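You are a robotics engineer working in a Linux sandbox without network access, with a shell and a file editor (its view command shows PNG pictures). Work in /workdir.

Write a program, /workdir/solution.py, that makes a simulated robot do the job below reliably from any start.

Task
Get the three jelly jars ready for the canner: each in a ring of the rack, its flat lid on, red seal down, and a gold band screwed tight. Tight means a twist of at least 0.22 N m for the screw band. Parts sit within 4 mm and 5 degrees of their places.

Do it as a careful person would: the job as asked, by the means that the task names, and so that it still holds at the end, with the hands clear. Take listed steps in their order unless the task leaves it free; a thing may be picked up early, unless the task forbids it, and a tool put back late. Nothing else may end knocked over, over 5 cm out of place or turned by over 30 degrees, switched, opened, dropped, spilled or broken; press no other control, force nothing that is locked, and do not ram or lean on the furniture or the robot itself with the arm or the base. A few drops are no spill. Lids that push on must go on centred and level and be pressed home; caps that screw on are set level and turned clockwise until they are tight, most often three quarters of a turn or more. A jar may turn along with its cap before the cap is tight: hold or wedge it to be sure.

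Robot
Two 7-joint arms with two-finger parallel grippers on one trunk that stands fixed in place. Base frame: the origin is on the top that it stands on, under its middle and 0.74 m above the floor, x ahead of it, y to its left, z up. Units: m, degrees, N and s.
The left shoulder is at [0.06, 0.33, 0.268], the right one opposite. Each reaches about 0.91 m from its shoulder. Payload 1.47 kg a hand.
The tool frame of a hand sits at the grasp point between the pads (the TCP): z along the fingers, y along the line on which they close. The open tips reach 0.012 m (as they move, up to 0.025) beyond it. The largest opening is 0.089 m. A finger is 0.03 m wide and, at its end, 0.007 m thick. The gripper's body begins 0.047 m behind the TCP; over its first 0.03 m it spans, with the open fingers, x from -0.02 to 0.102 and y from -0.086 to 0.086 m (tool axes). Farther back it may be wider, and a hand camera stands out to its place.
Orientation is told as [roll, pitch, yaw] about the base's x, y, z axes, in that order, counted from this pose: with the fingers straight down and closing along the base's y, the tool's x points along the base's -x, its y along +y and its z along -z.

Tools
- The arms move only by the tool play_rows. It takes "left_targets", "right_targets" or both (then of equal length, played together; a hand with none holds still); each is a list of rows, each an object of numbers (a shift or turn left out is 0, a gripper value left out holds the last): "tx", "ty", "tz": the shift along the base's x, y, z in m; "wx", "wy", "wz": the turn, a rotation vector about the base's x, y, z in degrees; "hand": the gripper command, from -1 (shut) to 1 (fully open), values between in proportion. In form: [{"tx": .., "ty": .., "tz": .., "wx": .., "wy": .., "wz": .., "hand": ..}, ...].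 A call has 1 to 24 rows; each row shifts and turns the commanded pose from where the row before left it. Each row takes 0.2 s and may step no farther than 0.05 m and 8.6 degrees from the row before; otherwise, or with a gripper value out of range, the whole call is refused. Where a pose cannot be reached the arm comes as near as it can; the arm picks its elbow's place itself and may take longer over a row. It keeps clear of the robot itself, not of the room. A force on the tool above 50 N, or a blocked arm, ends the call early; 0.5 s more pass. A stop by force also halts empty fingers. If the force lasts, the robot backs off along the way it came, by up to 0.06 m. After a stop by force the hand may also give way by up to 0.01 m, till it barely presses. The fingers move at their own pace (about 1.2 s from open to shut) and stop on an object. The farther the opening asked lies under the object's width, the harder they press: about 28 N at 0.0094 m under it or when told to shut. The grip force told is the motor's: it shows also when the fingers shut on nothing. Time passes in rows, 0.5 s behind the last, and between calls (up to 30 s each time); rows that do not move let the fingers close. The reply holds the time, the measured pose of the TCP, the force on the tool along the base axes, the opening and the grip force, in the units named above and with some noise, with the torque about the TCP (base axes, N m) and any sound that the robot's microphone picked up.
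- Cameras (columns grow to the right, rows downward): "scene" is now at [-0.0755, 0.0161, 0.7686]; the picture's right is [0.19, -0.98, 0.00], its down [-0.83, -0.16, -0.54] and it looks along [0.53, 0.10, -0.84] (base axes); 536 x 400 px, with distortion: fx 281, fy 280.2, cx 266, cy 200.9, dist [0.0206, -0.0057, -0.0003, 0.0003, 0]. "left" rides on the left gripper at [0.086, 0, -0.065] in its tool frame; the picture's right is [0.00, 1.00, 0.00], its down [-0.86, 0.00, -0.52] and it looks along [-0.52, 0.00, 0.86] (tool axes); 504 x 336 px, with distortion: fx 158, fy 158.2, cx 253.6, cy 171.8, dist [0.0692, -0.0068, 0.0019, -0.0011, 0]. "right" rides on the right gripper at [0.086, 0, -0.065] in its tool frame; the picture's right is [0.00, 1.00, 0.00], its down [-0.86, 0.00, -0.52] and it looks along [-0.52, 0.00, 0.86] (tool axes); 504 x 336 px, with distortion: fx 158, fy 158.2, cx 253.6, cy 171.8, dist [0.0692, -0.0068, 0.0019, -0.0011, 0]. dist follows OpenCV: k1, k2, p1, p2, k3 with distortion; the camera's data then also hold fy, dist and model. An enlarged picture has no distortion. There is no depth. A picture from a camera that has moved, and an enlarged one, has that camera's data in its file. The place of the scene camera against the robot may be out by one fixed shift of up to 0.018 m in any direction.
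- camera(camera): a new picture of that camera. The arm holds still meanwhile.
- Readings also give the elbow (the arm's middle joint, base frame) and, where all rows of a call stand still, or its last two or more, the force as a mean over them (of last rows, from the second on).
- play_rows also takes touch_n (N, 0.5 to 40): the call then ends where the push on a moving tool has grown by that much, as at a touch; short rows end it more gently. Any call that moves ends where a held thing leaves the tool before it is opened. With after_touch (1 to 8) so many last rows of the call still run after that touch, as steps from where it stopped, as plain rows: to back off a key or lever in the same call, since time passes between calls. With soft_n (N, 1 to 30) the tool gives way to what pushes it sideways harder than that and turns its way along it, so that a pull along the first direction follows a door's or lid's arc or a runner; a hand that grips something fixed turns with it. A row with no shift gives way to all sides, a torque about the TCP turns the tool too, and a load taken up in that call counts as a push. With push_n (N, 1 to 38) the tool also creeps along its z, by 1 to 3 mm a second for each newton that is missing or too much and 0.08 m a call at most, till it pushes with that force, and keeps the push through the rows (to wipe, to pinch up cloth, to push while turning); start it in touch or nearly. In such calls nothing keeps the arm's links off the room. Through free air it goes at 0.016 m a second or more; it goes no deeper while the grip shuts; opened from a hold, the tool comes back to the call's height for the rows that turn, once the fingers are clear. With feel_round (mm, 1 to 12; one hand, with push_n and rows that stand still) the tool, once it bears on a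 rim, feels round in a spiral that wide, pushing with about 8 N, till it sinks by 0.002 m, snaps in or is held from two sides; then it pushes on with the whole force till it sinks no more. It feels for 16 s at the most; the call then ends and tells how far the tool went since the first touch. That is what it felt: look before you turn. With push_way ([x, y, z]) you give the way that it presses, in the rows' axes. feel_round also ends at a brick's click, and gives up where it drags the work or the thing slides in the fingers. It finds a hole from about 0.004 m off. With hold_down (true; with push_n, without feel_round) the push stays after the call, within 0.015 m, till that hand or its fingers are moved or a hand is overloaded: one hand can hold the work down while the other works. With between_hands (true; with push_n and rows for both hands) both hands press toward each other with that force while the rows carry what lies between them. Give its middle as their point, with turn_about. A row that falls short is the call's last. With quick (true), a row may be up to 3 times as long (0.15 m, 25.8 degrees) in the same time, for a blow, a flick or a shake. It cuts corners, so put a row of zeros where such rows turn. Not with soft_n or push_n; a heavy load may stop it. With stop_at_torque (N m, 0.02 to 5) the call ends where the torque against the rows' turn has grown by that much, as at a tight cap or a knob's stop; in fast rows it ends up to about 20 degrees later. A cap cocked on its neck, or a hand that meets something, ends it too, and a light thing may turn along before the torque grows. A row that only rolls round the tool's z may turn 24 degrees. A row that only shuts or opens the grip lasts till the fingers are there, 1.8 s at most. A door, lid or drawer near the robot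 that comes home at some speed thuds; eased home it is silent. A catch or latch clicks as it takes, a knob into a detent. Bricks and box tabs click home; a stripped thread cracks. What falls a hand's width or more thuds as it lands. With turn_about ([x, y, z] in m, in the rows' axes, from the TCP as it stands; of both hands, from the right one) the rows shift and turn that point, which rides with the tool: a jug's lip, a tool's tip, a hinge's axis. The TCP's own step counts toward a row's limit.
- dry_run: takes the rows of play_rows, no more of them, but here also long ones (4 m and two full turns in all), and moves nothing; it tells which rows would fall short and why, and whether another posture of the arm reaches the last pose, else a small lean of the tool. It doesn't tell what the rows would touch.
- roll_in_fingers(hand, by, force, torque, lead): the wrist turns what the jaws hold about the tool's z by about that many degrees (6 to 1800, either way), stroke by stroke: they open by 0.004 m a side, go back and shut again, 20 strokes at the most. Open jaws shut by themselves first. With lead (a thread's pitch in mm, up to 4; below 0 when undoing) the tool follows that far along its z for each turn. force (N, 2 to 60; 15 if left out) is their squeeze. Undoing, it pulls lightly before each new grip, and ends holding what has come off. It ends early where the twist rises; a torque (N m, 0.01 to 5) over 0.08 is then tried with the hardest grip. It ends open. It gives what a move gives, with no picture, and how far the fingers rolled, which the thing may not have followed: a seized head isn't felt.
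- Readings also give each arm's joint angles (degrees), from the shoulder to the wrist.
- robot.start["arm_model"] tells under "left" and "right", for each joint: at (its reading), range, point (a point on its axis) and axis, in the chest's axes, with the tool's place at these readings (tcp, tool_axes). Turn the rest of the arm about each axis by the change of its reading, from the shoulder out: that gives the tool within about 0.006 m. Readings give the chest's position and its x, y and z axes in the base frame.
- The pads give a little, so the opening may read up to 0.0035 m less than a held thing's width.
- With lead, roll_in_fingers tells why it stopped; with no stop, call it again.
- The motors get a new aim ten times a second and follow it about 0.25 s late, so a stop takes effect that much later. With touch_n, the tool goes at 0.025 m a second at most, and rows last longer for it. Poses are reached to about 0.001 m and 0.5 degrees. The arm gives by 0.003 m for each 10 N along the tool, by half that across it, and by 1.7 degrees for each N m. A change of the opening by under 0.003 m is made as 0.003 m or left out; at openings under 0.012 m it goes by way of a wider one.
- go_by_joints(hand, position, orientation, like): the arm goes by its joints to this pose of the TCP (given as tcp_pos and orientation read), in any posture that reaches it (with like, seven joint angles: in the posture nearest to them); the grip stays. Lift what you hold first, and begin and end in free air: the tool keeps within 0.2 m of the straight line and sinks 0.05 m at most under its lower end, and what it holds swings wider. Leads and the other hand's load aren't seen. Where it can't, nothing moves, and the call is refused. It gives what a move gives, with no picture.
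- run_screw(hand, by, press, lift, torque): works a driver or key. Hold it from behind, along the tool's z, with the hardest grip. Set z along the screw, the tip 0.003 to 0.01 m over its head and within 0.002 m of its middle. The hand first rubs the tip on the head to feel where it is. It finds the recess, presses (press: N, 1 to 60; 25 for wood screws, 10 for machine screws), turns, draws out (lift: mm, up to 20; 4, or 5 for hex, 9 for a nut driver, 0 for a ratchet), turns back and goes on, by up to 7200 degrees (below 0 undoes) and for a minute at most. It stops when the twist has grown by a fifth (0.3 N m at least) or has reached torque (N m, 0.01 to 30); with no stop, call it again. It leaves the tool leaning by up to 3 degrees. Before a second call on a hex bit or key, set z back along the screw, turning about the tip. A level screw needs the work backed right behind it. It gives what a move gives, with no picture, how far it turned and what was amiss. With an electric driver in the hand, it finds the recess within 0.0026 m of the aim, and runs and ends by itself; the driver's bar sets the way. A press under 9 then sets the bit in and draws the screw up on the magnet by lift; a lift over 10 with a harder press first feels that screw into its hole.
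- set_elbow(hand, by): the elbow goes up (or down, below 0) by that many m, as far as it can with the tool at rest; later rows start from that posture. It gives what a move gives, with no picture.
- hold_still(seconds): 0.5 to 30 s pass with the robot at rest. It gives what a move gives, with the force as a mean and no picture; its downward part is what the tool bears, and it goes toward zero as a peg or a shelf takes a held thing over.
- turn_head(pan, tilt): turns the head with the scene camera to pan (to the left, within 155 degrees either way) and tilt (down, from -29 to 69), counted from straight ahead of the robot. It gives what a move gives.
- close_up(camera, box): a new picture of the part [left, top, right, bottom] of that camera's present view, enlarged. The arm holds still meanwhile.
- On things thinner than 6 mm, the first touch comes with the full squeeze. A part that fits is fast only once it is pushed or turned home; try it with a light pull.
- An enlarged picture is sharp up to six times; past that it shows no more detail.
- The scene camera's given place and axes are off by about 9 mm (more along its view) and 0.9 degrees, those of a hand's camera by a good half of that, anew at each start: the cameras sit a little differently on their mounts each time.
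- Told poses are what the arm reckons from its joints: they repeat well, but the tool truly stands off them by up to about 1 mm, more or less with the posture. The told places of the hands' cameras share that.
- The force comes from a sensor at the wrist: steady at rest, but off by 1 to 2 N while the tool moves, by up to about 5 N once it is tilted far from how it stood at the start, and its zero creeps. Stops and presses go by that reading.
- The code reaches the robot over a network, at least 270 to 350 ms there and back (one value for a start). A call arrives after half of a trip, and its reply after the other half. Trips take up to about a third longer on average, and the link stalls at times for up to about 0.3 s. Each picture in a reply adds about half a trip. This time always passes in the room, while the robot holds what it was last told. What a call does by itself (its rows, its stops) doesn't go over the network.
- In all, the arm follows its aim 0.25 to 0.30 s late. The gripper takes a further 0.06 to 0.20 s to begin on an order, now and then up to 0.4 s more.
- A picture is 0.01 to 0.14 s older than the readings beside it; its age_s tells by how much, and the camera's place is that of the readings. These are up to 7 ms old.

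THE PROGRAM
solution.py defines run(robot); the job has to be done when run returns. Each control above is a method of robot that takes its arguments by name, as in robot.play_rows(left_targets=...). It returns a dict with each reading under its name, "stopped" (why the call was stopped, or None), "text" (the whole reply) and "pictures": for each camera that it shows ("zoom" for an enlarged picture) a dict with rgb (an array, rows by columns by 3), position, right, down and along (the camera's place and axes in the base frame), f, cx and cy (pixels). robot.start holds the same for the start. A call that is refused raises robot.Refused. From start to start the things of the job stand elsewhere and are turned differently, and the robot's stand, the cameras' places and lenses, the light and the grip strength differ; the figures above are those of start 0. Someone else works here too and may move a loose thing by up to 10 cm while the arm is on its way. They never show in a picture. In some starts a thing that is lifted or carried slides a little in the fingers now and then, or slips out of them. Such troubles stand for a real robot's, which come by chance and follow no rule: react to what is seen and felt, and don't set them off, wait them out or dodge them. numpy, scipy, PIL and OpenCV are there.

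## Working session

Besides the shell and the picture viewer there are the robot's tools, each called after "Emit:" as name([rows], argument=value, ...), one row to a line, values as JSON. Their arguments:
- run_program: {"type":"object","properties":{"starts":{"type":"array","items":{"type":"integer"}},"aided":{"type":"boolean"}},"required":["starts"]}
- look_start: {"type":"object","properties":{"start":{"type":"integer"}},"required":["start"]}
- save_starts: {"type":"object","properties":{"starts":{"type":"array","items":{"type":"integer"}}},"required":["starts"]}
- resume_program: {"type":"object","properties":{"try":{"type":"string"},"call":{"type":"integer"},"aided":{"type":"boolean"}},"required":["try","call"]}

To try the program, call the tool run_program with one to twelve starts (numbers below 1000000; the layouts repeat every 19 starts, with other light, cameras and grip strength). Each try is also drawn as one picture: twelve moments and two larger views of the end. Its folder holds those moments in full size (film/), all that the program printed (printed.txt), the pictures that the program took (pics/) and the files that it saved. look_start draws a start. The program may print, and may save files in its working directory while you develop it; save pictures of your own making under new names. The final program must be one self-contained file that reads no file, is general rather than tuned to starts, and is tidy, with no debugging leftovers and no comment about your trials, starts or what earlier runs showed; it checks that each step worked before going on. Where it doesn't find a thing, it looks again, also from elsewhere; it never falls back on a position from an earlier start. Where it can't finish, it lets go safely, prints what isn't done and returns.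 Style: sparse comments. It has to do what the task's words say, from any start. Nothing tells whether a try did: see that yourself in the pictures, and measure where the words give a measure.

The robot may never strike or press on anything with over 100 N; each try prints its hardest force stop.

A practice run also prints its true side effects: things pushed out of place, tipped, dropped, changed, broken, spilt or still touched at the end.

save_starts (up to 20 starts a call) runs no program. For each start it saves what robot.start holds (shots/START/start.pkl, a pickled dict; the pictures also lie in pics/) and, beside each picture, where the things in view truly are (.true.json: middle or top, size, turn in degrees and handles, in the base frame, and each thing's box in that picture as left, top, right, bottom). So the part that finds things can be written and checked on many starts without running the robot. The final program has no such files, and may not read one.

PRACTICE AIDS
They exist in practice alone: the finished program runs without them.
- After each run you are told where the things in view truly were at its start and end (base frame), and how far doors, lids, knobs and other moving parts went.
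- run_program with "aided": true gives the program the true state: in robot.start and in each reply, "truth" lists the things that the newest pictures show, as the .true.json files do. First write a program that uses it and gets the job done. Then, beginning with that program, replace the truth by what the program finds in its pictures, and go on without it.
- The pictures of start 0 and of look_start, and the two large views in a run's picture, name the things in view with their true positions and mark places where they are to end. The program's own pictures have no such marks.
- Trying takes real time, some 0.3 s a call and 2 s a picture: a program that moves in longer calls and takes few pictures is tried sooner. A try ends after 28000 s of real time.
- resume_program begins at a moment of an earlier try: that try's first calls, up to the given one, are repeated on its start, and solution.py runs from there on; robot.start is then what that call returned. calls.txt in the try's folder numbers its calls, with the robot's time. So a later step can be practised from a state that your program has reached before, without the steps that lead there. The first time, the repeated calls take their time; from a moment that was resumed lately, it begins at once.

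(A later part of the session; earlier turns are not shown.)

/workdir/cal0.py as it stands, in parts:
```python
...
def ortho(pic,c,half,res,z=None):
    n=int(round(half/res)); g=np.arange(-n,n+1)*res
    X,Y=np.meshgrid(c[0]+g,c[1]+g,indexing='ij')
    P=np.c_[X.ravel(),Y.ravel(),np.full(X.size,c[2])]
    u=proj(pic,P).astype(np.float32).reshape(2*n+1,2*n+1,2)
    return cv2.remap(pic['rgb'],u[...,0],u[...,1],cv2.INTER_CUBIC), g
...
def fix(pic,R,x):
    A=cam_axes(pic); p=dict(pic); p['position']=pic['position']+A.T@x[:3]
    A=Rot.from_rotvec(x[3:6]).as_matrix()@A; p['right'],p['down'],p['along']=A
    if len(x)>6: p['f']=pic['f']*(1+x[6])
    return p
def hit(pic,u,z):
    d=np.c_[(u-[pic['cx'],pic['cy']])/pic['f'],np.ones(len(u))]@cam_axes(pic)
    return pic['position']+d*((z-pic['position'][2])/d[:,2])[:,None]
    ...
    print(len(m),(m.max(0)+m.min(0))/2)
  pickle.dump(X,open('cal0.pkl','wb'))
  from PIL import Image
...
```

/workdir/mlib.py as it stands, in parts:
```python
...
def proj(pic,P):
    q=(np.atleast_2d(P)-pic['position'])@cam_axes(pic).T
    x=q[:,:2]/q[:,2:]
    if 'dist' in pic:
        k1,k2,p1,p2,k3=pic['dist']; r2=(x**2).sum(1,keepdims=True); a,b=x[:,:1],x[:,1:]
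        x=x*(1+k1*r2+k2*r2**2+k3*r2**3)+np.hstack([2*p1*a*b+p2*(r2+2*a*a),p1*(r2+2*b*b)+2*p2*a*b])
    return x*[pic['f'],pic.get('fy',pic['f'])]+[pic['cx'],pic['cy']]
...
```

View /workdir/pics/a.png

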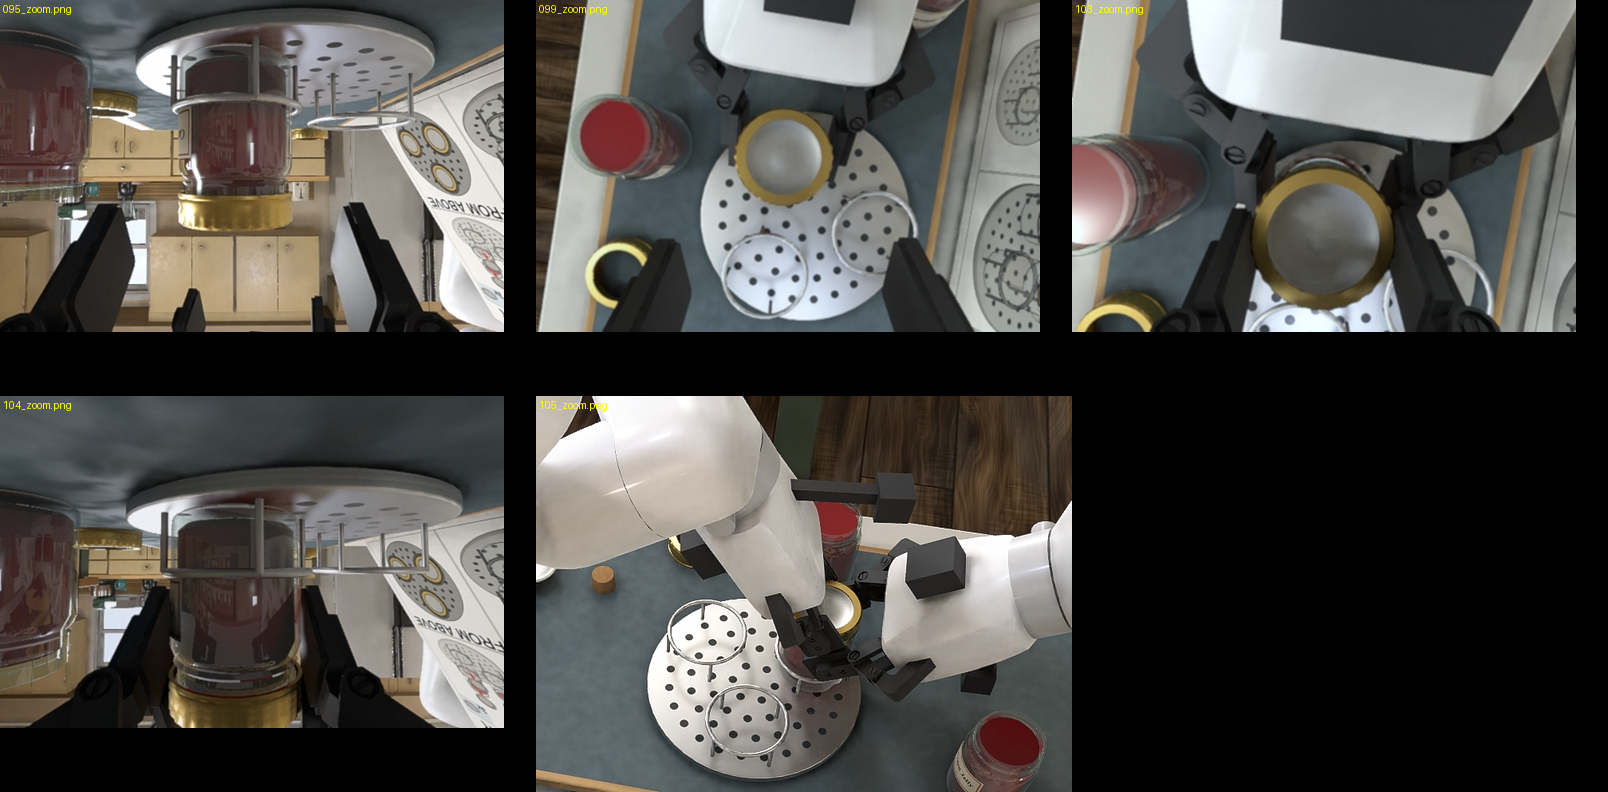

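```bash
cd /workdir && cat > t.py <<'EOF'
import pickle, numpy as np, cv2
from cal0 import *
X=pickle.load(open('cal0.pkl','rb'))
def edges(pic,c,r,z,span,arc=None):
    t=np.linspace(0,2*np.pi,90,endpoint=False); s=np.arange(-span,span,0.0001)
    P=np.stack([c[0]+np.outer(np.cos(t),r+s),c[1]+np.outer(np.sin(t),r+s),np.full((90,len(s)),z)],-1)
    u=proj(pic,P.reshape(-1,3)).astype(np.float32).reshape(90,len(s),2)
    v=cv2.remap(np.sqrt(pic['rgb'].astype(np.float32)),u[...,0],u[...,1],cv2.INTER_LINEAR)
    v=cv2.GaussianBlur(v,(9,1),2); g=np.linalg.norm(np.gradient(v,axis=1),axis=2)
    k=g.argmax(1); U=u[np.arange(90),k]
    if arc:
        d=pic['position'][:2]-c; d/=np.linalg.norm(d); ok=(np.cos(t)*d[0]+np.sin(t)*d[1])*arc>0.2; U=U[ok]
    return U
def fit(tag,c,r,z,span,arc=None,sel=None):
    V=[l for l in L if l['tag']==tag]; h=V[0]['hand']
    if sel: V=[V[i] for i in sel]
    pics=[fix(l['pic'],None,X[h][1:]) for l in V]; x=np.r_[c,r,z]
    for sp in (span,span*0.6,0.0006):
        U=[edges(p,x[:2],x[2],x[3],sp,arc) for p in pics]
        f=lambda x:np.concatenate([np.linalg.norm(hit(p,u,x[3])[:,:2]-x[:2],axis=1)-x[2] for p,u in zip(pics,U)])*1000
        s=least_squares(f,x,loss='cauchy',f_scale=0.2,x_scale=0.001); x=s.x
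    print(tag,'c',x[:2].round(4),'r',x[2].round(5),'z-level',(x[3]-X[h][0]+0.02).round(4),'med',np.median(abs(s.fun)).round(3))
fit('lid',[0.485,0.243],0.0265,0.033,0.002)
fit('band',[0.385,0.243],0.0222,0.029,0.002)
fit('band',[0.385,0.243],0.0287,0.029,0.001,-1,[1,2])
fit('band',[0.385,0.243],0.029,0.0145,0.001,1,[1,2])
fit('jar',[0.497,-0.231],0.0235,0.083,0.003)
fit('jar',[0.497,-0.231],0.0235,0.083,0.003,-1,[1,2,4])
out=[]
for tag,i,c in (('jar',1,[0.497,-0.231]),('jar',4,[0.497,-0.231]),('band',1,[0.385,0.243])):
    l=[l for l in L if l['tag']==tag][i]; pic=fix(l['pic'],None,X[l['hand']][1:]); dz=X[l['hand']][0]-0.02
    im=cv2.resize(pic['rgb'],None,fx=2,fy=2,interpolation=cv2.INTER_CUBIC); t=np.linspace(0,2*np.pi,40)
    for r,z in ({'jar':[(0.029,0.012),(0.0255,0.017),(0.0235,0.084),(0.026,0.092)],'band':[(0.0222,0.0275),(0.0293,0.0125),(0.0285,0.0275)]}[tag]):
        for u in proj(pic,np.c_[c[0]+r*np.cos(t),c[1]+r*np.sin(t),0*t+z+dz]): cv2.circle(im,tuple((u*2+0.5).round().astype(int)),1,(0,255,0),-1)
    out.append(im[:660,200:800])
cv2.imwrite('pics/a.png',np.hstack(out)[...,::-1])
pts=X['leftpts']; c=(pts.max(0)+pts.min(0))/2; rr=np.linalg.norm(pts-c,axis=1); print(np.sort(rr).round(4)); print(np.sort(np.degrees(np.arctan2(*(pts-c).T[::-1]))[rr<0.04]).round(0))
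EOF
python3 t.py
```

```text
lid c [0.4859 0.2431] r 0.02643 z-level 0.0311 med 0.099
band c [0.386  0.2431] r 0.02172 z-level 0.027 med 0.106
band c [0.3856 0.243 ] r 0.02759 z-level 0.0273 med 0.062
band c [0.3858 0.2431] r 0.0292 z-level 0.0133 med 0.084
jar c [ 0.4978 -0.231 ] r 0.02266 z-level 0.0838 med 0.098
jar c [ 0.4978 -0.231 ] r 0.02287 z-level 0.0835 med 0.082
[0.018  0.018  0.0181 0.0181 0.0181 0.0182 0.036  0.036  0.036  0.0361
 0.0361 0.0362 0.0362 0.0362 0.0538 0.0538 0.0539 0.0539 0.0539 0.0539
 0.0539 0.0539 0.054  0.054  0.054  0.054  0.054  0.054  0.0541 0.0541
 0.0542 0.0542 0.0719 0.0719 0.072  0.072  0.072  0.072  0.072  0.072
 0.072  0.0721 0.0721 0.0721 0.0721 0.0721 0.0722 0.0722 0.0722 0.0722
 0.0722 0.0722 0.0722 0.0722 0.0722 0.0723]
[-150. -150. -120.  -90.  -90.  -60.  -30.    0.   30.   60.   90.  120.
  150.  180.]
```

View /workdir/pics/a.png

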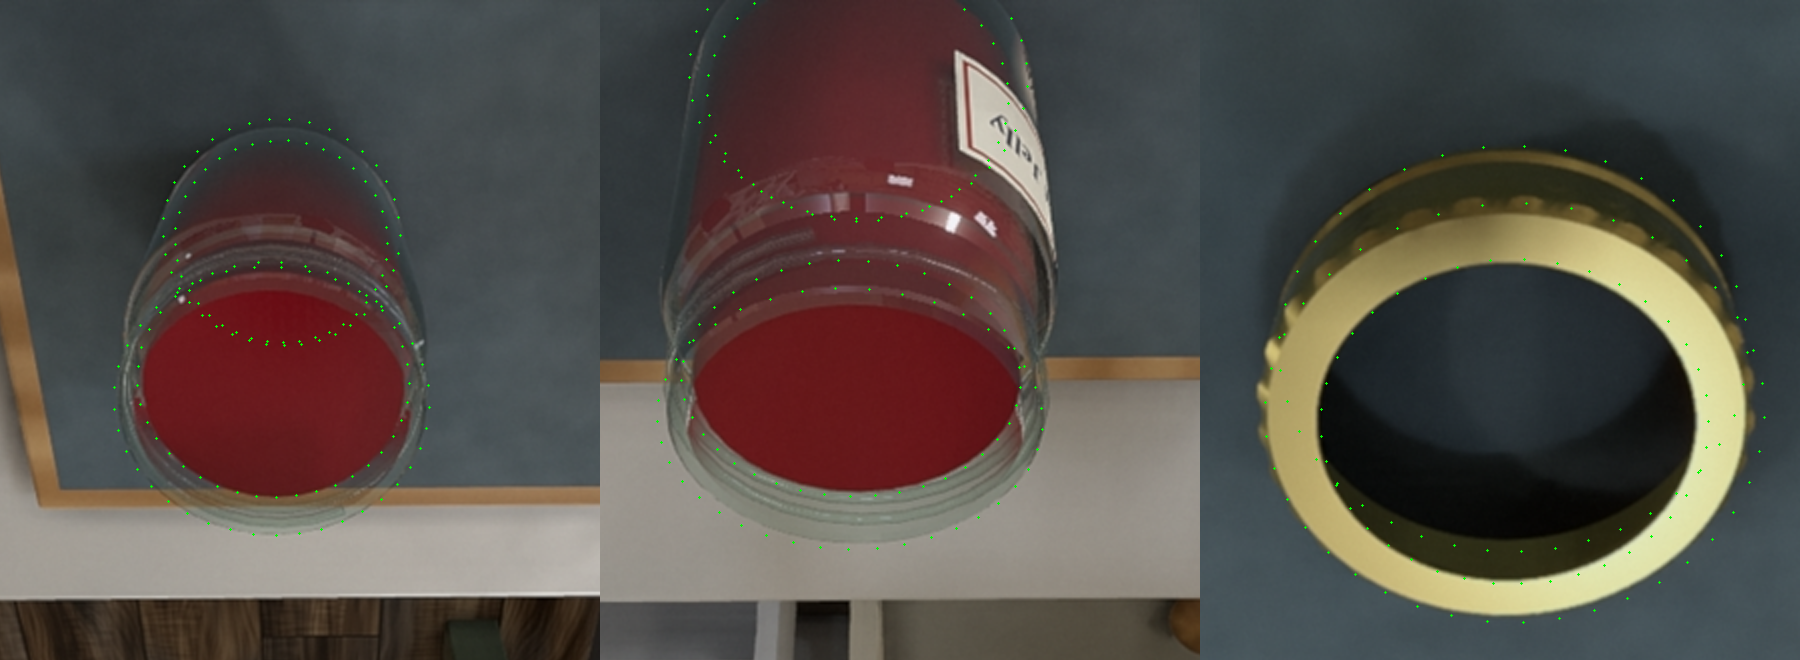

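```bash
cd /workdir && cat > t.py <<'EOF'
import pickle, numpy as np, cv2, json
from cal0 import *
np.set_printoptions(precision=2,suppress=True,linewidth=200)
X=pickle.load(open('cal0.pkl','rb'))
# rings
V=[l for l in L if l['tag']=='rack' and l['hand']=='left']; pics=[fix(l['pic'],None,X['left'][1:]) for l in V]
pts=X['leftpts']; c=(pts.max(0)+pts.min(0))/2
im=np.mean([ortho(p,[*c,0.0465+0.0018],0.1,0.0002)[0] for p in pics],0).mean(2).astype(np.float32)
t=np.linspace(0,2*np.pi,120,endpoint=False)
for az in (180,-60,60):
    best=[]
    for R in np.arange(0.051,0.056,0.0002):
        cc=R*np.array([np.cos(np.radians(az)),np.sin(np.radians(az))]); rr=np.arange(0.028,0.038,0.0002)
        prof=cv2.remap(im,((cc[1]+np.outer(np.sin(t),rr))/0.0002+500).astype(np.float32),((cc[0]+np.outer(np.cos(t),rr))/0.0002+500).astype(np.float32),1).mean(0)
        g=np.gradient(prof); best.append((g.max()-g.min(),R,rr[g.argmax()],rr[g.argmin()]))
    print(az,np.round(max(best),4).tolist())
tiles=[]
for s in (0,1,3,6,8,14,16,18):
    d=pickle.load(open(f'shots/{s}/start.pkl','rb')); pic=d['pictures']['scene']
    g=0.002; xs=np.arange(0.68,0.2,-g); ys=np.arange(0.5,-0.45,-g); Xg,Yg=np.meshgrid(xs,ys,indexing='ij')
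    u=proj(pic,np.c_[Xg.ravel(),Yg.ravel(),np.full(Xg.size,0.025)]).astype(np.float32).reshape(*Xg.shape,2)
    im=cv2.remap(pic['rgb'],u[...,0],u[...,1],cv2.INTER_LINEAR).astype(np.float32)
    slate=np.median(im[(abs(Xg-0.43)<0.13)&(abs(Yg-0.025)<0.3)],0)
    table=np.median(im[(abs(Xg-0.35)<0.05)&(abs(Yg+0.36)<0.02)],0)
    print(s,slate,slate/slate[1],table,table/table[1])
    w=im/slate*np.array([75,90,95]); S=w.sum(2)+20
    red=(w[...,0]-w[...,1:].max(2))/S; gold=(w[...,:2].min(2)-w[...,2])/S
    tiles.append(np.hstack([im,np.dstack([red*600,gold*1200,0*red])]).clip(0,255).astype(np.uint8))
cv2.imwrite('pics/a.png',np.vstack([np.hstack(tiles[i:i+2]) for i in range(0,8,2)])[...,::-1])
EOF
python3 t.py
```

```text
180 [13.9811, 0.053, 0.0306, 0.0336]
-60 [14.6402, 0.0526, 0.0306, 0.0336]
60 [17.7897, 0.054, 0.0312, 0.0328]
0 [89. 96. 97.] [0.93 1.   1.01] [177. 167. 151.] [1.06 1.   0.9 ]
1 [82. 95. 98.] [0.86 1.   1.03] [160. 160. 147.] [1.   1.   0.92]
3 [107. 117. 120.] [0.91 1.   1.03] [198. 189. 175.] [1.05 1.   0.93]
6 [ 91. 105. 118.] [0.87 1.   1.12] [171. 169. 167.] [1.01 1.   0.99]
8 [75. 85. 86.] [0.88 1.   1.01] [163. 162. 150.] [1.01 1.   0.93]
14 [75. 90. 98.] [0.83 1.   1.09] [145. 148. 142.] [0.98 1.   0.96]
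16 [85. 92. 89.] [0.92 1.   0.97] [163. 152. 130.] [1.07 1.   0.86]
18 [62. 69. 68.] [0.9  1.   0.99] [126.5 120.  106. ] [1.05 1.   0.88]
```

View /workdir/pics/a.png

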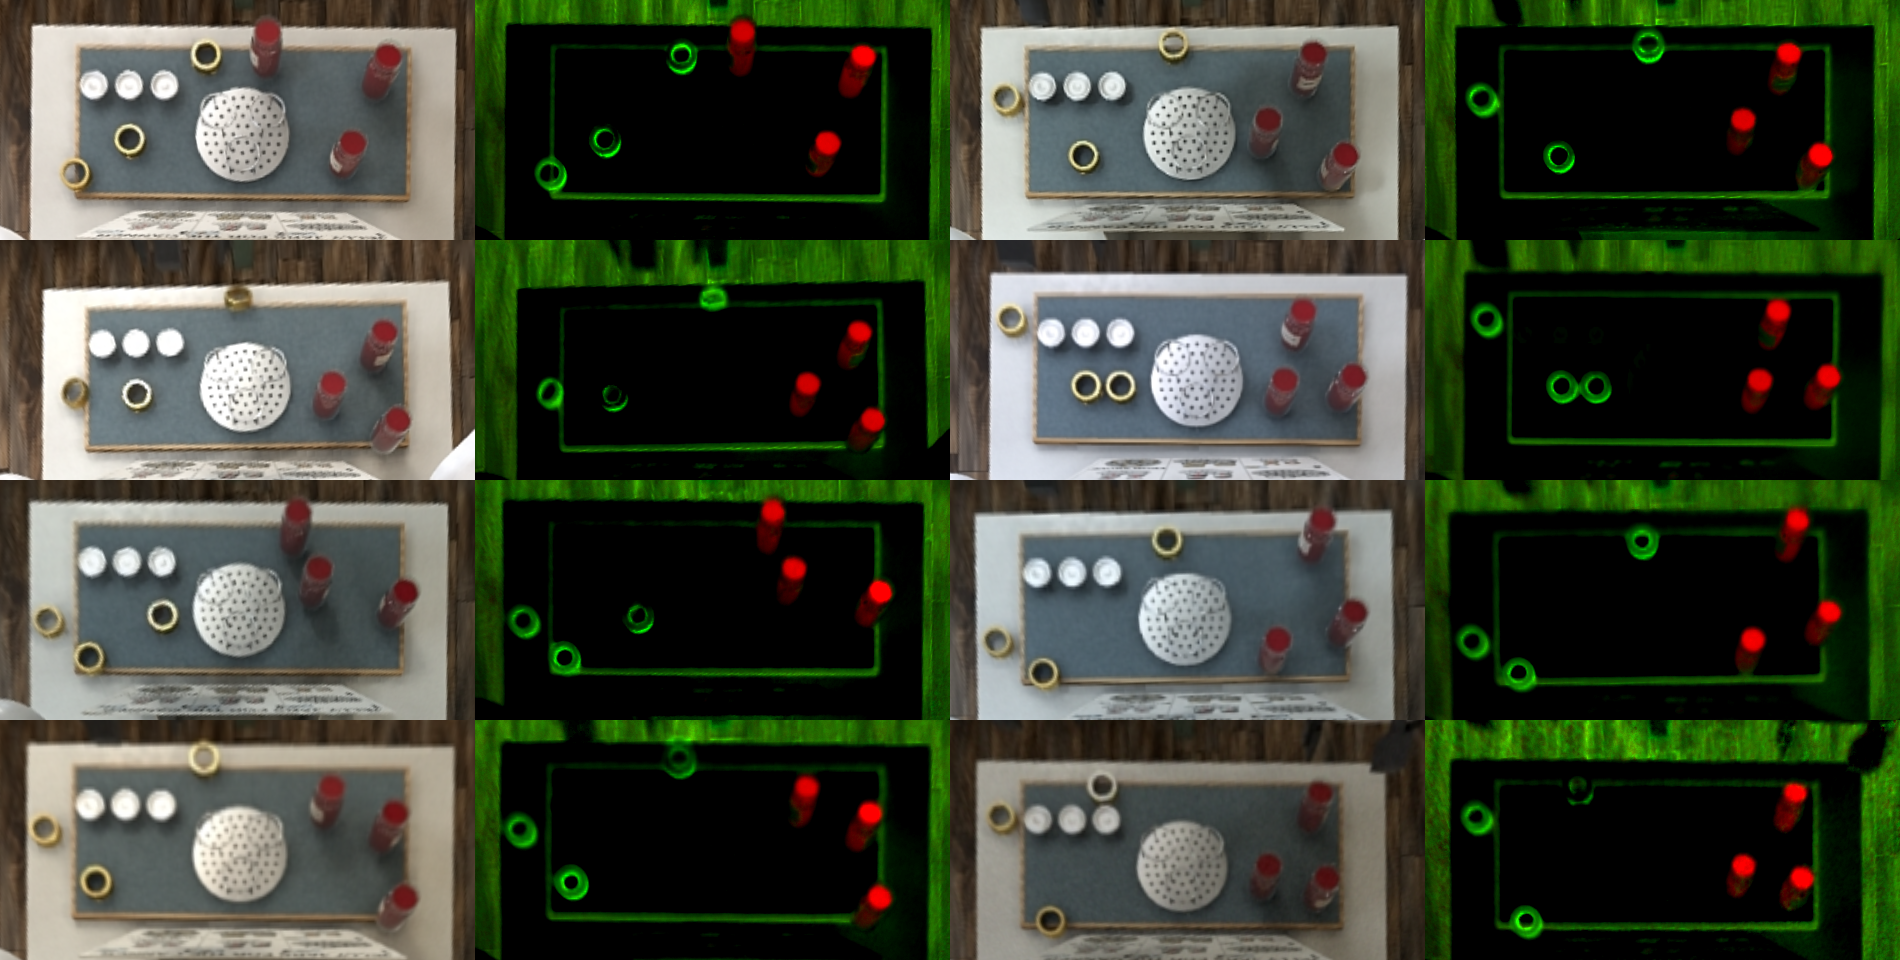

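```bash
cd /workdir && ls && cat mlib.py && cat cal0.py && cat kin.py
```

```text
body.py
cal0.pkl
cal0.py
kin.py
mlib.py
mont.py
pics
runs
shots
solution.py
start0
t.py
import numpy as np
from scipy.spatial.transform import Rotation as Rot
R0=np.diag([-1.,1.,-1.])
def rpy2R(o): return Rot.from_euler('xyz',o,degrees=True).as_matrix()@R0
def R2rpy(R): return Rot.from_matrix(R@R0.T).as_euler('xyz',degrees=True)
def rz(a): return Rot.from_euler('z',a,degrees=True).as_matrix()
def ry(a): return Rot.from_euler('y',a,degrees=True).as_matrix()
def rx(a): return Rot.from_euler('x',a,degrees=True).as_matrix()
class M:
    def __init__(s,robot):
        s.r=robot; s.last=robot.start
        s.p={h:np.array(robot.start[h+'_tcp_pos']) for h in ('left','right')}
        s.R={h:rpy2R(robot.start[h+'_orientation']) for h in ('left','right')}
    def sync(s,h,r=None):
        r=r or s.last
        s.p[h]=np.array(r[h+'_tcp_pos']); s.R[h]=rpy2R(r[h+'_orientation'])
    def show(s,h,tag=''):
        r=s.last
        extra=[l for l in r['text'].split('\n') if not l.startswith(('left_','right_','chest','head','clock')) and 'allow a turn' not in l]
        print(tag,h,r['clock'],r[h+'_tcp_pos'],r[h+'_orientation'],'F',r[h+'_force'],'T',r[h+'_wrist_torque'],'w',r[h+'_grip_width'],r[h+'_gripper_force'],'q7',r[h+'_joint angles'][6],(r['stopped'] or '')[:110],[e for e in extra if not e.startswith('stopped')] or '')
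    def go(s,h,p=None,R=None,hand=None,step=0.04,ang=8.0,tail=0,tag='',**kw):
        p=s.p[h] if p is None else np.array(p,float); R=s.R[h] if R is None else R
        d=p-s.p[h]; w=Rot.from_matrix(R@s.R[h].T).as_rotvec(degrees=True)
        n=max(1,int(np.ceil(max(np.linalg.norm(d)/step,np.linalg.norm(w)/ang)-1e-9)))
        row=dict(zip(('tx','ty','tz','wx','wy','wz'),map(float,np.r_[d,w]/n)))
        if hand is not None: row['hand']=float(hand)
        rows=[row]*n+[{'tx':0.0}]*tail
        s.p[h]=p; s.R[h]=R
        for i in range(0,len(rows),24):
            s.last=s.r.play_rows(**{h+'_targets':rows[i:i+24]},**kw)
            if s.last['stopped']:
                s.sync(h); break
        s.show(h,tag)
        return s.last
    def grip(s,h,w,tag='grip'):
        s.last=s.r.play_rows(**{h+'_targets':[dict(hand=float(np.clip(w/0.0888*2-1,-1,1)))]})
        s.show(h,tag); return s.last
    def call(s,h,name,**kw):
        s.last=getattr(s.r,name)(**kw); s.sync(h); s.show(h,name); return s.last
import pickle
CAM=np.array([0.086,0,-0.065])
def cam_axes(pic): return np.array([pic['right'],pic['down'],pic['along']])
def proj(pic,P):
    q=(np.atleast_2d(P)-pic['position'])@cam_axes(pic).T
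    x=q[:,:2]/q[:,2:]
    if 'dist' in pic:
        k1,k2,p1,p2,k3=pic['dist']; r2=(x**2).sum(1,keepdims=True); a,b=x[:,:1],x[:,1:]
        x=x*(1+k1*r2+k2*r2**2+k3*r2**3)+np.hstack([2*p1*a*b+p2*(r2+2*a*a),p1*(r2+2*b*b)+2*p2*a*b])
    return x*[pic['f'],pic.get('fy',pic['f'])]+[pic['cx'],pic['cy']]
class Shooter:
    def __init__(s,m):
        s.m=m; s.r=m.r; s.log=[]
        s.base={h:dict(s.r.camera(camera=h)['pictures'][h]) for h in ('left','right')}
        s.mount={}
        for h in s.base:
            R=rpy2R(s.r.start[h+'_orientation']); b=s.base[h]
            s.mount[h]=(R.T@(b['position']-np.array(s.r.start[h+'_tcp_pos'])),cam_axes(b)@R)
    def zoom(s,h,c,rad,tag):
        r=s.m.last; R=rpy2R(r[h+'_orientation']); p=np.array(r[h+'_tcp_pos'])
        b=dict(s.base[h]); b['position']=p+R@s.mount[h][0]; A=s.mount[h][1]@R.T
        b['right'],b['down'],b['along']=A
        t=np.linspace(0,2*np.pi,24); P=np.array(c)+rad*np.c_[np.cos(t),np.sin(t),0*t]
        u=proj(b,P); lo=np.maximum(u.min(0),0); hi=np.minimum(u.max(0),[504,336])
        r=s.r.close_up(camera=h,box=[int(lo[0]),int(lo[1]),int(hi[0]),int(hi[1])])
        s.log.append(dict(tag=tag,hand=h,pic=r['pictures']['zoom'],box=[lo,hi],reply={k:v for k,v in r.items() if k!='pictures'},tcp=p,R=R))
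        return r
    def aim(s,h,c,dist,yaw,tilt,rad,tag):
        R=rz(yaw)@ry(tilt)@R0
        along=R@s.mount[h][1][2]
        p=np.array(c)-along*dist-R@CAM
        s.m.go(h,p,R,tail=2)
        return s.zoom(h,c,rad,tag)
    def save(s,name='log.pkl'): pickle.dump(s.log,open(name,'wb'))
def truth(r,near=None,names=('jelly jar','flat lid','screw band','canning rack')):
    for t in r.get('truth',[]):
        if t['name'] in names and (near is None or np.linalg.norm(np.array(t['centre'][:2])-near[:2])<0.03):
            print('     ',t['name'],t['centre'],t['yaw'],t['tilt'],t['foot_top_z'],{a:b for a,b in t.items() if a not in ('name','centre','size','yaw','tilt','foot_top_z','box')} or '')
def hw(w): return float(np.clip(w/0.0888*2-1,-1,1))

def tr(r,near):
    print('      ',' | '.join(f"{t['name'].split()[1]} {t['centre']} y{t['yaw']} t{t['tilt']}" for t in r.get('truth',[]) if t['name'] in ('jelly jar','flat lid','screw band','canning rack') and (np.linalg.norm(np.array(t['centre'][:2])-near[:2])<0.03 or 'rack' in t['name'])))

def joints(m,h,p,R,like):
    r=m.call(h,'go_by_joints',hand=h,position=[float(v) for v in p],orientation=[float(v) for v in R2rpy(R)],like=like)
    print('   q',r[h+'_joint angles']); return r
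def settle(m,h,p,R):
    for i in range(3):
        P,Q=np.array(m.last[h+'_tcp_pos']),rpy2R(m.last[h+'_orientation'])
        if np.linalg.norm(P-p)<0.0005 and Rot.from_matrix(Q@R.T).magnitude()<0.005: break
        m.p[h],m.R[h]=P,Q
        m.go(h,p,R,tail=3,tag='settle')
    m.p[h],m.R[h]=np.array(p),R
import pickle, numpy as np, cv2
from mlib import *
from scipy.optimize import least_squares
from scipy.spatial import cKDTree
L=pickle.load(open('runs/004_start0/log.pkl','rb'))
def ortho(pic,c,half,res,z=None):
    n=int(round(half/res)); g=np.arange(-n,n+1)*res
    X,Y=np.meshgrid(c[0]+g,c[1]+g,indexing='ij')
    P=np.c_[X.ravel(),Y.ravel(),np.full(X.size,c[2])]
    u=proj(pic,P).astype(np.float32).reshape(2*n+1,2*n+1,2)
    return cv2.remap(pic['rgb'],u[...,0],u[...,1],cv2.INTER_CUBIC), g
def holes(pic,c):
    res=0.0004
    im,g=ortho(pic,c,0.11,res)
    v=cv2.GaussianBlur(im.astype(np.float32).mean(2),(0,0),0.8)
    bg=cv2.morphologyEx(v,cv2.MORPH_CLOSE,cv2.getStructuringElement(cv2.MORPH_ELLIPSE,(27,27)))
    ratio=v/(bg+1e-3)
    n,lab,st,cen=cv2.connectedComponentsWithStats((ratio<0.68).astype(np.uint8))
    out=[]
    for i in range(1,n):
        a=st[i,4]*res*res
        if not 15e-6<a<60e-6: continue
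        ij=np.argwhere(lab==i); ev=np.linalg.eigvalsh(np.cov(ij.T))
        if ev[0]/ev[1]<0.8 or st[i,4]/(4*np.pi*np.sqrt(ev.prod()))<0.96: continue
        m=ij.mean(0)
        out.append([c[0]+g[0]+m[0]*res,c[1]+g[0]+m[1]*res,c[2],a])
    return np.array(out),im
def fix(pic,R,x):
    A=cam_axes(pic); p=dict(pic); p['position']=pic['position']+A.T@x[:3]
    A=Rot.from_rotvec(x[3:6]).as_matrix()@A; p['right'],p['down'],p['along']=A
    if len(x)>6: p['f']=pic['f']*(1+x[6])
    return p
def hit(pic,u,z):
    d=np.c_[(u-[pic['cx'],pic['cy']])/pic['f'],np.ones(len(u))]@cam_axes(pic)
    return pic['position']+d*((z-pic['position'][2])/d[:,2])[:,None]
if __name__=='__main__':
  X={}
  for h in ('left','right'):
    V=[l for l in L if l['tag']=='rack' and l['hand']==h]
    H=[holes(l['pic'],[0.4,0.025,0.018])[0] for l in V]
    print([len(x) for x in H], np.sqrt(np.median(H[0][:,3])/np.pi))
    U=[proj(l['pic'],x[:,:3]) for l,x in zip(V,H)]
    ref=H[1][:,:2]
    pts=list(ref); obs=[]
    for k,x in enumerate(H):
        x=x[:,:2]
        d=(ref[None]-x[:,None]).reshape(-1,2); d=d[np.linalg.norm(d,axis=1)<0.02]
        t=cKDTree(d); cnt=t.query_ball_point(d,0.002,return_length=True); s=d[cnt.argmax()]
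        y=x+s
        for it in range(3):
            dd,j=cKDTree(ref).query(y); ok=dd<0.003
            A=np.linalg.lstsq(np.c_[x[ok],np.ones(ok.sum())],ref[j[ok]],rcond=None)[0]; y=np.c_[x,np.ones(len(x))]@A
        print(k,s.round(4),ok.sum())
        for i,q in enumerate(y):
            dd=np.linalg.norm(np.array(pts)-q,axis=1)
            if dd.min()<0.003: obs.append((k,i,dd.argmin()))
            else: pts.append(q); obs.append((k,i,len(pts)-1))
    obs=np.array(obs)
    def res(x,ret=False):
        W=np.zeros((len(obs),2))
        for k in range(len(V)):
            W[obs[:,0]==k]=hit(fix(V[k]['pic'],V[k]['R'],x[1:]),U[k],x[0])[:,:2]
        m=np.array([np.bincount(obs[:,2],W[:,a])/np.bincount(obs[:,2]) for a in (0,1)]).T
        if ret: return m,W
        return (W-m[obs[:,2]]).ravel()*1000
    for nx in (7,8):
        s=least_squares(res,np.r_[0.018,np.zeros(nx-1)],loss='soft_l1',f_scale=0.3,x_scale=0.01)
        print(h,s.x.round(5),'rms',np.sqrt(np.mean(s.fun**2)),'std',np.sqrt(np.diag(np.linalg.inv(s.jac.T@s.jac))).round(5))
        m,W=res(s.x,True)
        print([ (W-m[obs[:,2]])[obs[:,0]==k].mean(0).round(5)*1000 for k in range(len(V))])
        if nx==7: X[h]=s.x; X[h+'pts']=m
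    print(len(m),(m.max(0)+m.min(0))/2)
  pickle.dump(X,open('cal0.pkl','wb'))
  from PIL import Image
  ims=[]
  for h in ('left','right'):
    V=[l for l in L if l['tag']=='rack' and l['hand']==h]
    for z in (X[h][0],0.0465):
        ims.append(np.mean([ortho(fix(l['pic'],l['R'],X[h][1:]),[0.4,0.025,z],0.1,0.00025)[0] for l in V],0).astype(np.uint8))
  Image.fromarray(np.vstack([np.hstack(ims[:2]),np.hstack(ims[2:])])).save('pics/a.png')
import numpy as np, pickle
from scipy.spatial.transform import Rotation as Rot
from scipy.optimize import least_squares
from mlib import *
st=pickle.load(open('shots/0/start.pkl','rb'))
AM=st['arm_model']; CH=np.array(st['chest position'])
def fk(h,q):
    a=AM[h]; R=np.eye(3); t=np.zeros(3); pts=[]
    for p,ax,d in zip(np.array(a['point']),np.array(a['axis']),np.radians(np.array(q)-a['at'])):
        pts.append(R@p+t+CH)
        Ri=Rot.from_rotvec(ax/np.linalg.norm(ax)*d).as_matrix()
        t=R@(p-Ri@p)+t; R=R@Ri
    return R@np.array(a['tcp'])+t+CH, R@np.array(a['tool_axes']).T, np.array(pts)
def ik(h,p,R,q0,w=0.0005):
    lo,hi=np.array(AM[h]['range']).T
    def f(q):
        P,Q,_=fk(h,q); return np.r_[(P-p)*100,Rot.from_matrix(Q@R.T).as_rotvec()*20,(q-q0)*w]
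    s=least_squares(f,np.clip(q0,lo+4,hi-4),bounds=(lo+3,hi-3),x_scale=30)
    return s.x,np.linalg.norm(s.fun[:6])
if __name__=='__main__':
    np.set_printoptions(precision=3,suppress=True,linewidth=200)
    print(fk('left',[26.8,-6.1,-12.3,155.8,-2.6,30.2,-163.2])[0])
    rings=[(0.3475,0.025),(0.427,-0.021),(0.427,0.071)]
    for h,k,az in (('right',0,-115),('left',0,115),('right',1,-90),('left',2,90)):
      for e in (35,):
        u=np.array([np.cos(np.radians(az)),np.sin(np.radians(az)),0])
        R=rz(az+180)@ry(-(90-e))@R0
        p=np.array([*rings[k],0.075])+u*0.015
        print(h,k,az,e,'z',R[:,2],'x',R[:,0])
        sol=[]
        rng=np.random.default_rng(0)
        for i in range(12):
            q0=np.array([40,-20,-7,120,0,80,0.])+rng.normal(0,60,7)
            q,err=ik(h,p,R,q0)
            if err<0.05: print('   ',q.round(0),fk(h,q)[2][3],fk(h,q)[2][4])
```

```bash
cd /workdir && cat body.py && ls runs && ls shots/0 shots/0/pics && cat shots/0/pics/000_scene.true.json | head -80
```

```text
def run(robot):
    m=M(robot); S=Shooter(m)
    ring=np.array([0.4283,-0.0212])
    m.grip('left',0.075); m.sync('left')
    m.go('left',m.p['left']+[0,0,0.07],tail=3)
    m.sync('left')
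    az=-90; e=35
    u=np.array([np.cos(np.radians(az)),np.sin(np.radians(az)),0])
    RT=rz(az+180+10)@ry(30)@R0
    pT=np.array([*ring,0.093])-RT[:,2]*0.0212
    m.go('left',pT-RT[:,2]*0.08,RT,tail=2)
    RH=rz(az+180)@ry(-(90-e))@R0
    pH=np.array([*ring,0.063])-0.003*u-RH[:,2]*0.0212
    joints(m,'right',pH-RH[:,2]*0.12+[0,0,0.03],RH,[18,15,4,138,90,49,34])
    m.go('right',pH-RH[:,2]*0.06,RH,hand=hw(0.074),step=0.02,tail=2)
    settle(m,'right',pH-RH[:,2]*0.06,RH)
    r=robot.close_up(camera='right',box=[170,100,340,260]); S.log.append(r['pictures']['zoom'])
    m.go('right',pH,RH,step=0.01,tail=2,touch_n=4)
    m.grip('right',0.0); tr(m.last,ring)
    robot.close_up(camera='left',box=[150,80,360,260])
    m.go('left',pT,RT,step=0.01,tail=2,touch_n=4)
    m.grip('left',0.0); tr(m.last,ring)
    robot.close_up(camera='left',box=[150,80,360,280])
    robot.close_up(camera='right',box=[150,80,360,280])
    robot.close_up(camera='scene',box=[240,120,380,230])
    c=np.array([*ring,0.093])
    for k in range(2):
        for i in range(10):
            Q=rz(-2); m.go('left',c+Q@(m.p['left']-c),Q@m.R['left'],tail=2); m.show('right'); tr(m.last,ring)
        m.grip('left',0.068)
        Q=rz(20); m.go('left',c+Q@(m.p['left']-c),Q@m.R['left'],tail=2)
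        m.grip('left',0.0)
    S.save()
002_start0
003_start0
004_start0
005_start0
006_start0
007_start0
008_start0
009_start0
010_start0
shots/0:
pics
start.pkl

shots/0/pics:
000_left.json
000_left.png
000_left.true.json
000_right.json
000_right.png
000_right.true.json
000_scene.json
000_scene.png
000_scene.true.json
{"time_s": 0.0, "things": [{"name": "jelly jar", "centre": [0.537, -0.018, 0.052], "size": [0.058, 0.058, 0.08], "yaw": -171.0, "tilt": 0, "foot_top_z": [0.012, 0.092], "box": [306, 147, 327, 176]}, {"name": "flat lid", "centre": [0.485, 0.175, 0.03], "size": [0.053, 0.053, 0.004], "yaw": 90.0, "tilt": 0, "foot_top_z": [0.028, 0.032], "box": [246, 162, 262, 176]}, {"name": "jelly jar", "centre": [0.343, -0.17, 0.052], "size": [0.058, 0.058, 0.08], "yaw": -164.0, "tilt": 0, "foot_top_z": [0.012, 0.092], "box": [350, 207, 378, 237]}, {"name": "flat lid", "centre": [0.485, 0.243, 0.03], "size": [0.053, 0.053, 0.004], "yaw": 90.0, "tilt": 0, "foot_top_z": [0.028, 0.032], "box": [226, 160, 242, 172]}, {"name": "jelly jar", "centre": [0.497, -0.231, 0.052], "size": [0.058, 0.058, 0.08], "yaw": 101.0, "tilt": 0, "foot_top_z": [0.012, 0.092], "box": [371, 168, 399, 197]}, {"name": "flat lid", "centre": [0.485, 0.311, 0.03], "size": [0.053, 0.053, 0.004], "yaw": 90.0, "tilt": 0, "foot_top_z": [0.028, 0.032], "box": [205, 157, 222, 169]}, {"name": "screw band", "centre": [0.549, 0.097, 0.02], "size": [0.059, 0.059, 0.015], "yaw": -7.0, "tilt": 0, "foot_top_z": [0.012, 0.027], "box": [272, 153, 289, 168]}, {"name": "screw band", "centre": [0.385, 0.243, 0.02], "size": [0.059, 0.059, 0.015], "yaw": 90.0, "tilt": 0, "foot_top_z": [0.012, 0.027], "box": [216, 184, 235, 202]}, {"name": "screw band", "centre": [0.319, 0.348, 0.02], "size": [0.059, 0.059, 0.015], "yaw": -133.0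, "tilt": 0, "foot_top_z": [0.012, 0.027], "box": [175, 195, 197, 214]}, {"name": "canning rack", "centre": [0.4, 0.025, 0.03], "size": [0.182, 0.182, 0.036], "yaw": 90.0, "tilt": 0, "foot_top_z": [0.012, 0.048], "box": [266, 177, 326, 227]}, {"name": "leaflet", "centre": [0.16, 0.028, 0.133], "size": [0.42, 0.193, 0.265], "yaw": 90.0, "tilt": 0, "foot_top_z": [0.0, 0.265], "box": [169, 232, 406, 335]}, {"name": "parts board", "centre": [0.43, 0.025, 0.014], "size": [0.66, 0.3, 0.028], "yaw": 90.0, "tilt": 0, "foot_top_z": [0.0, 0.028], "box": [180, 144, 410, 259]}]}
```

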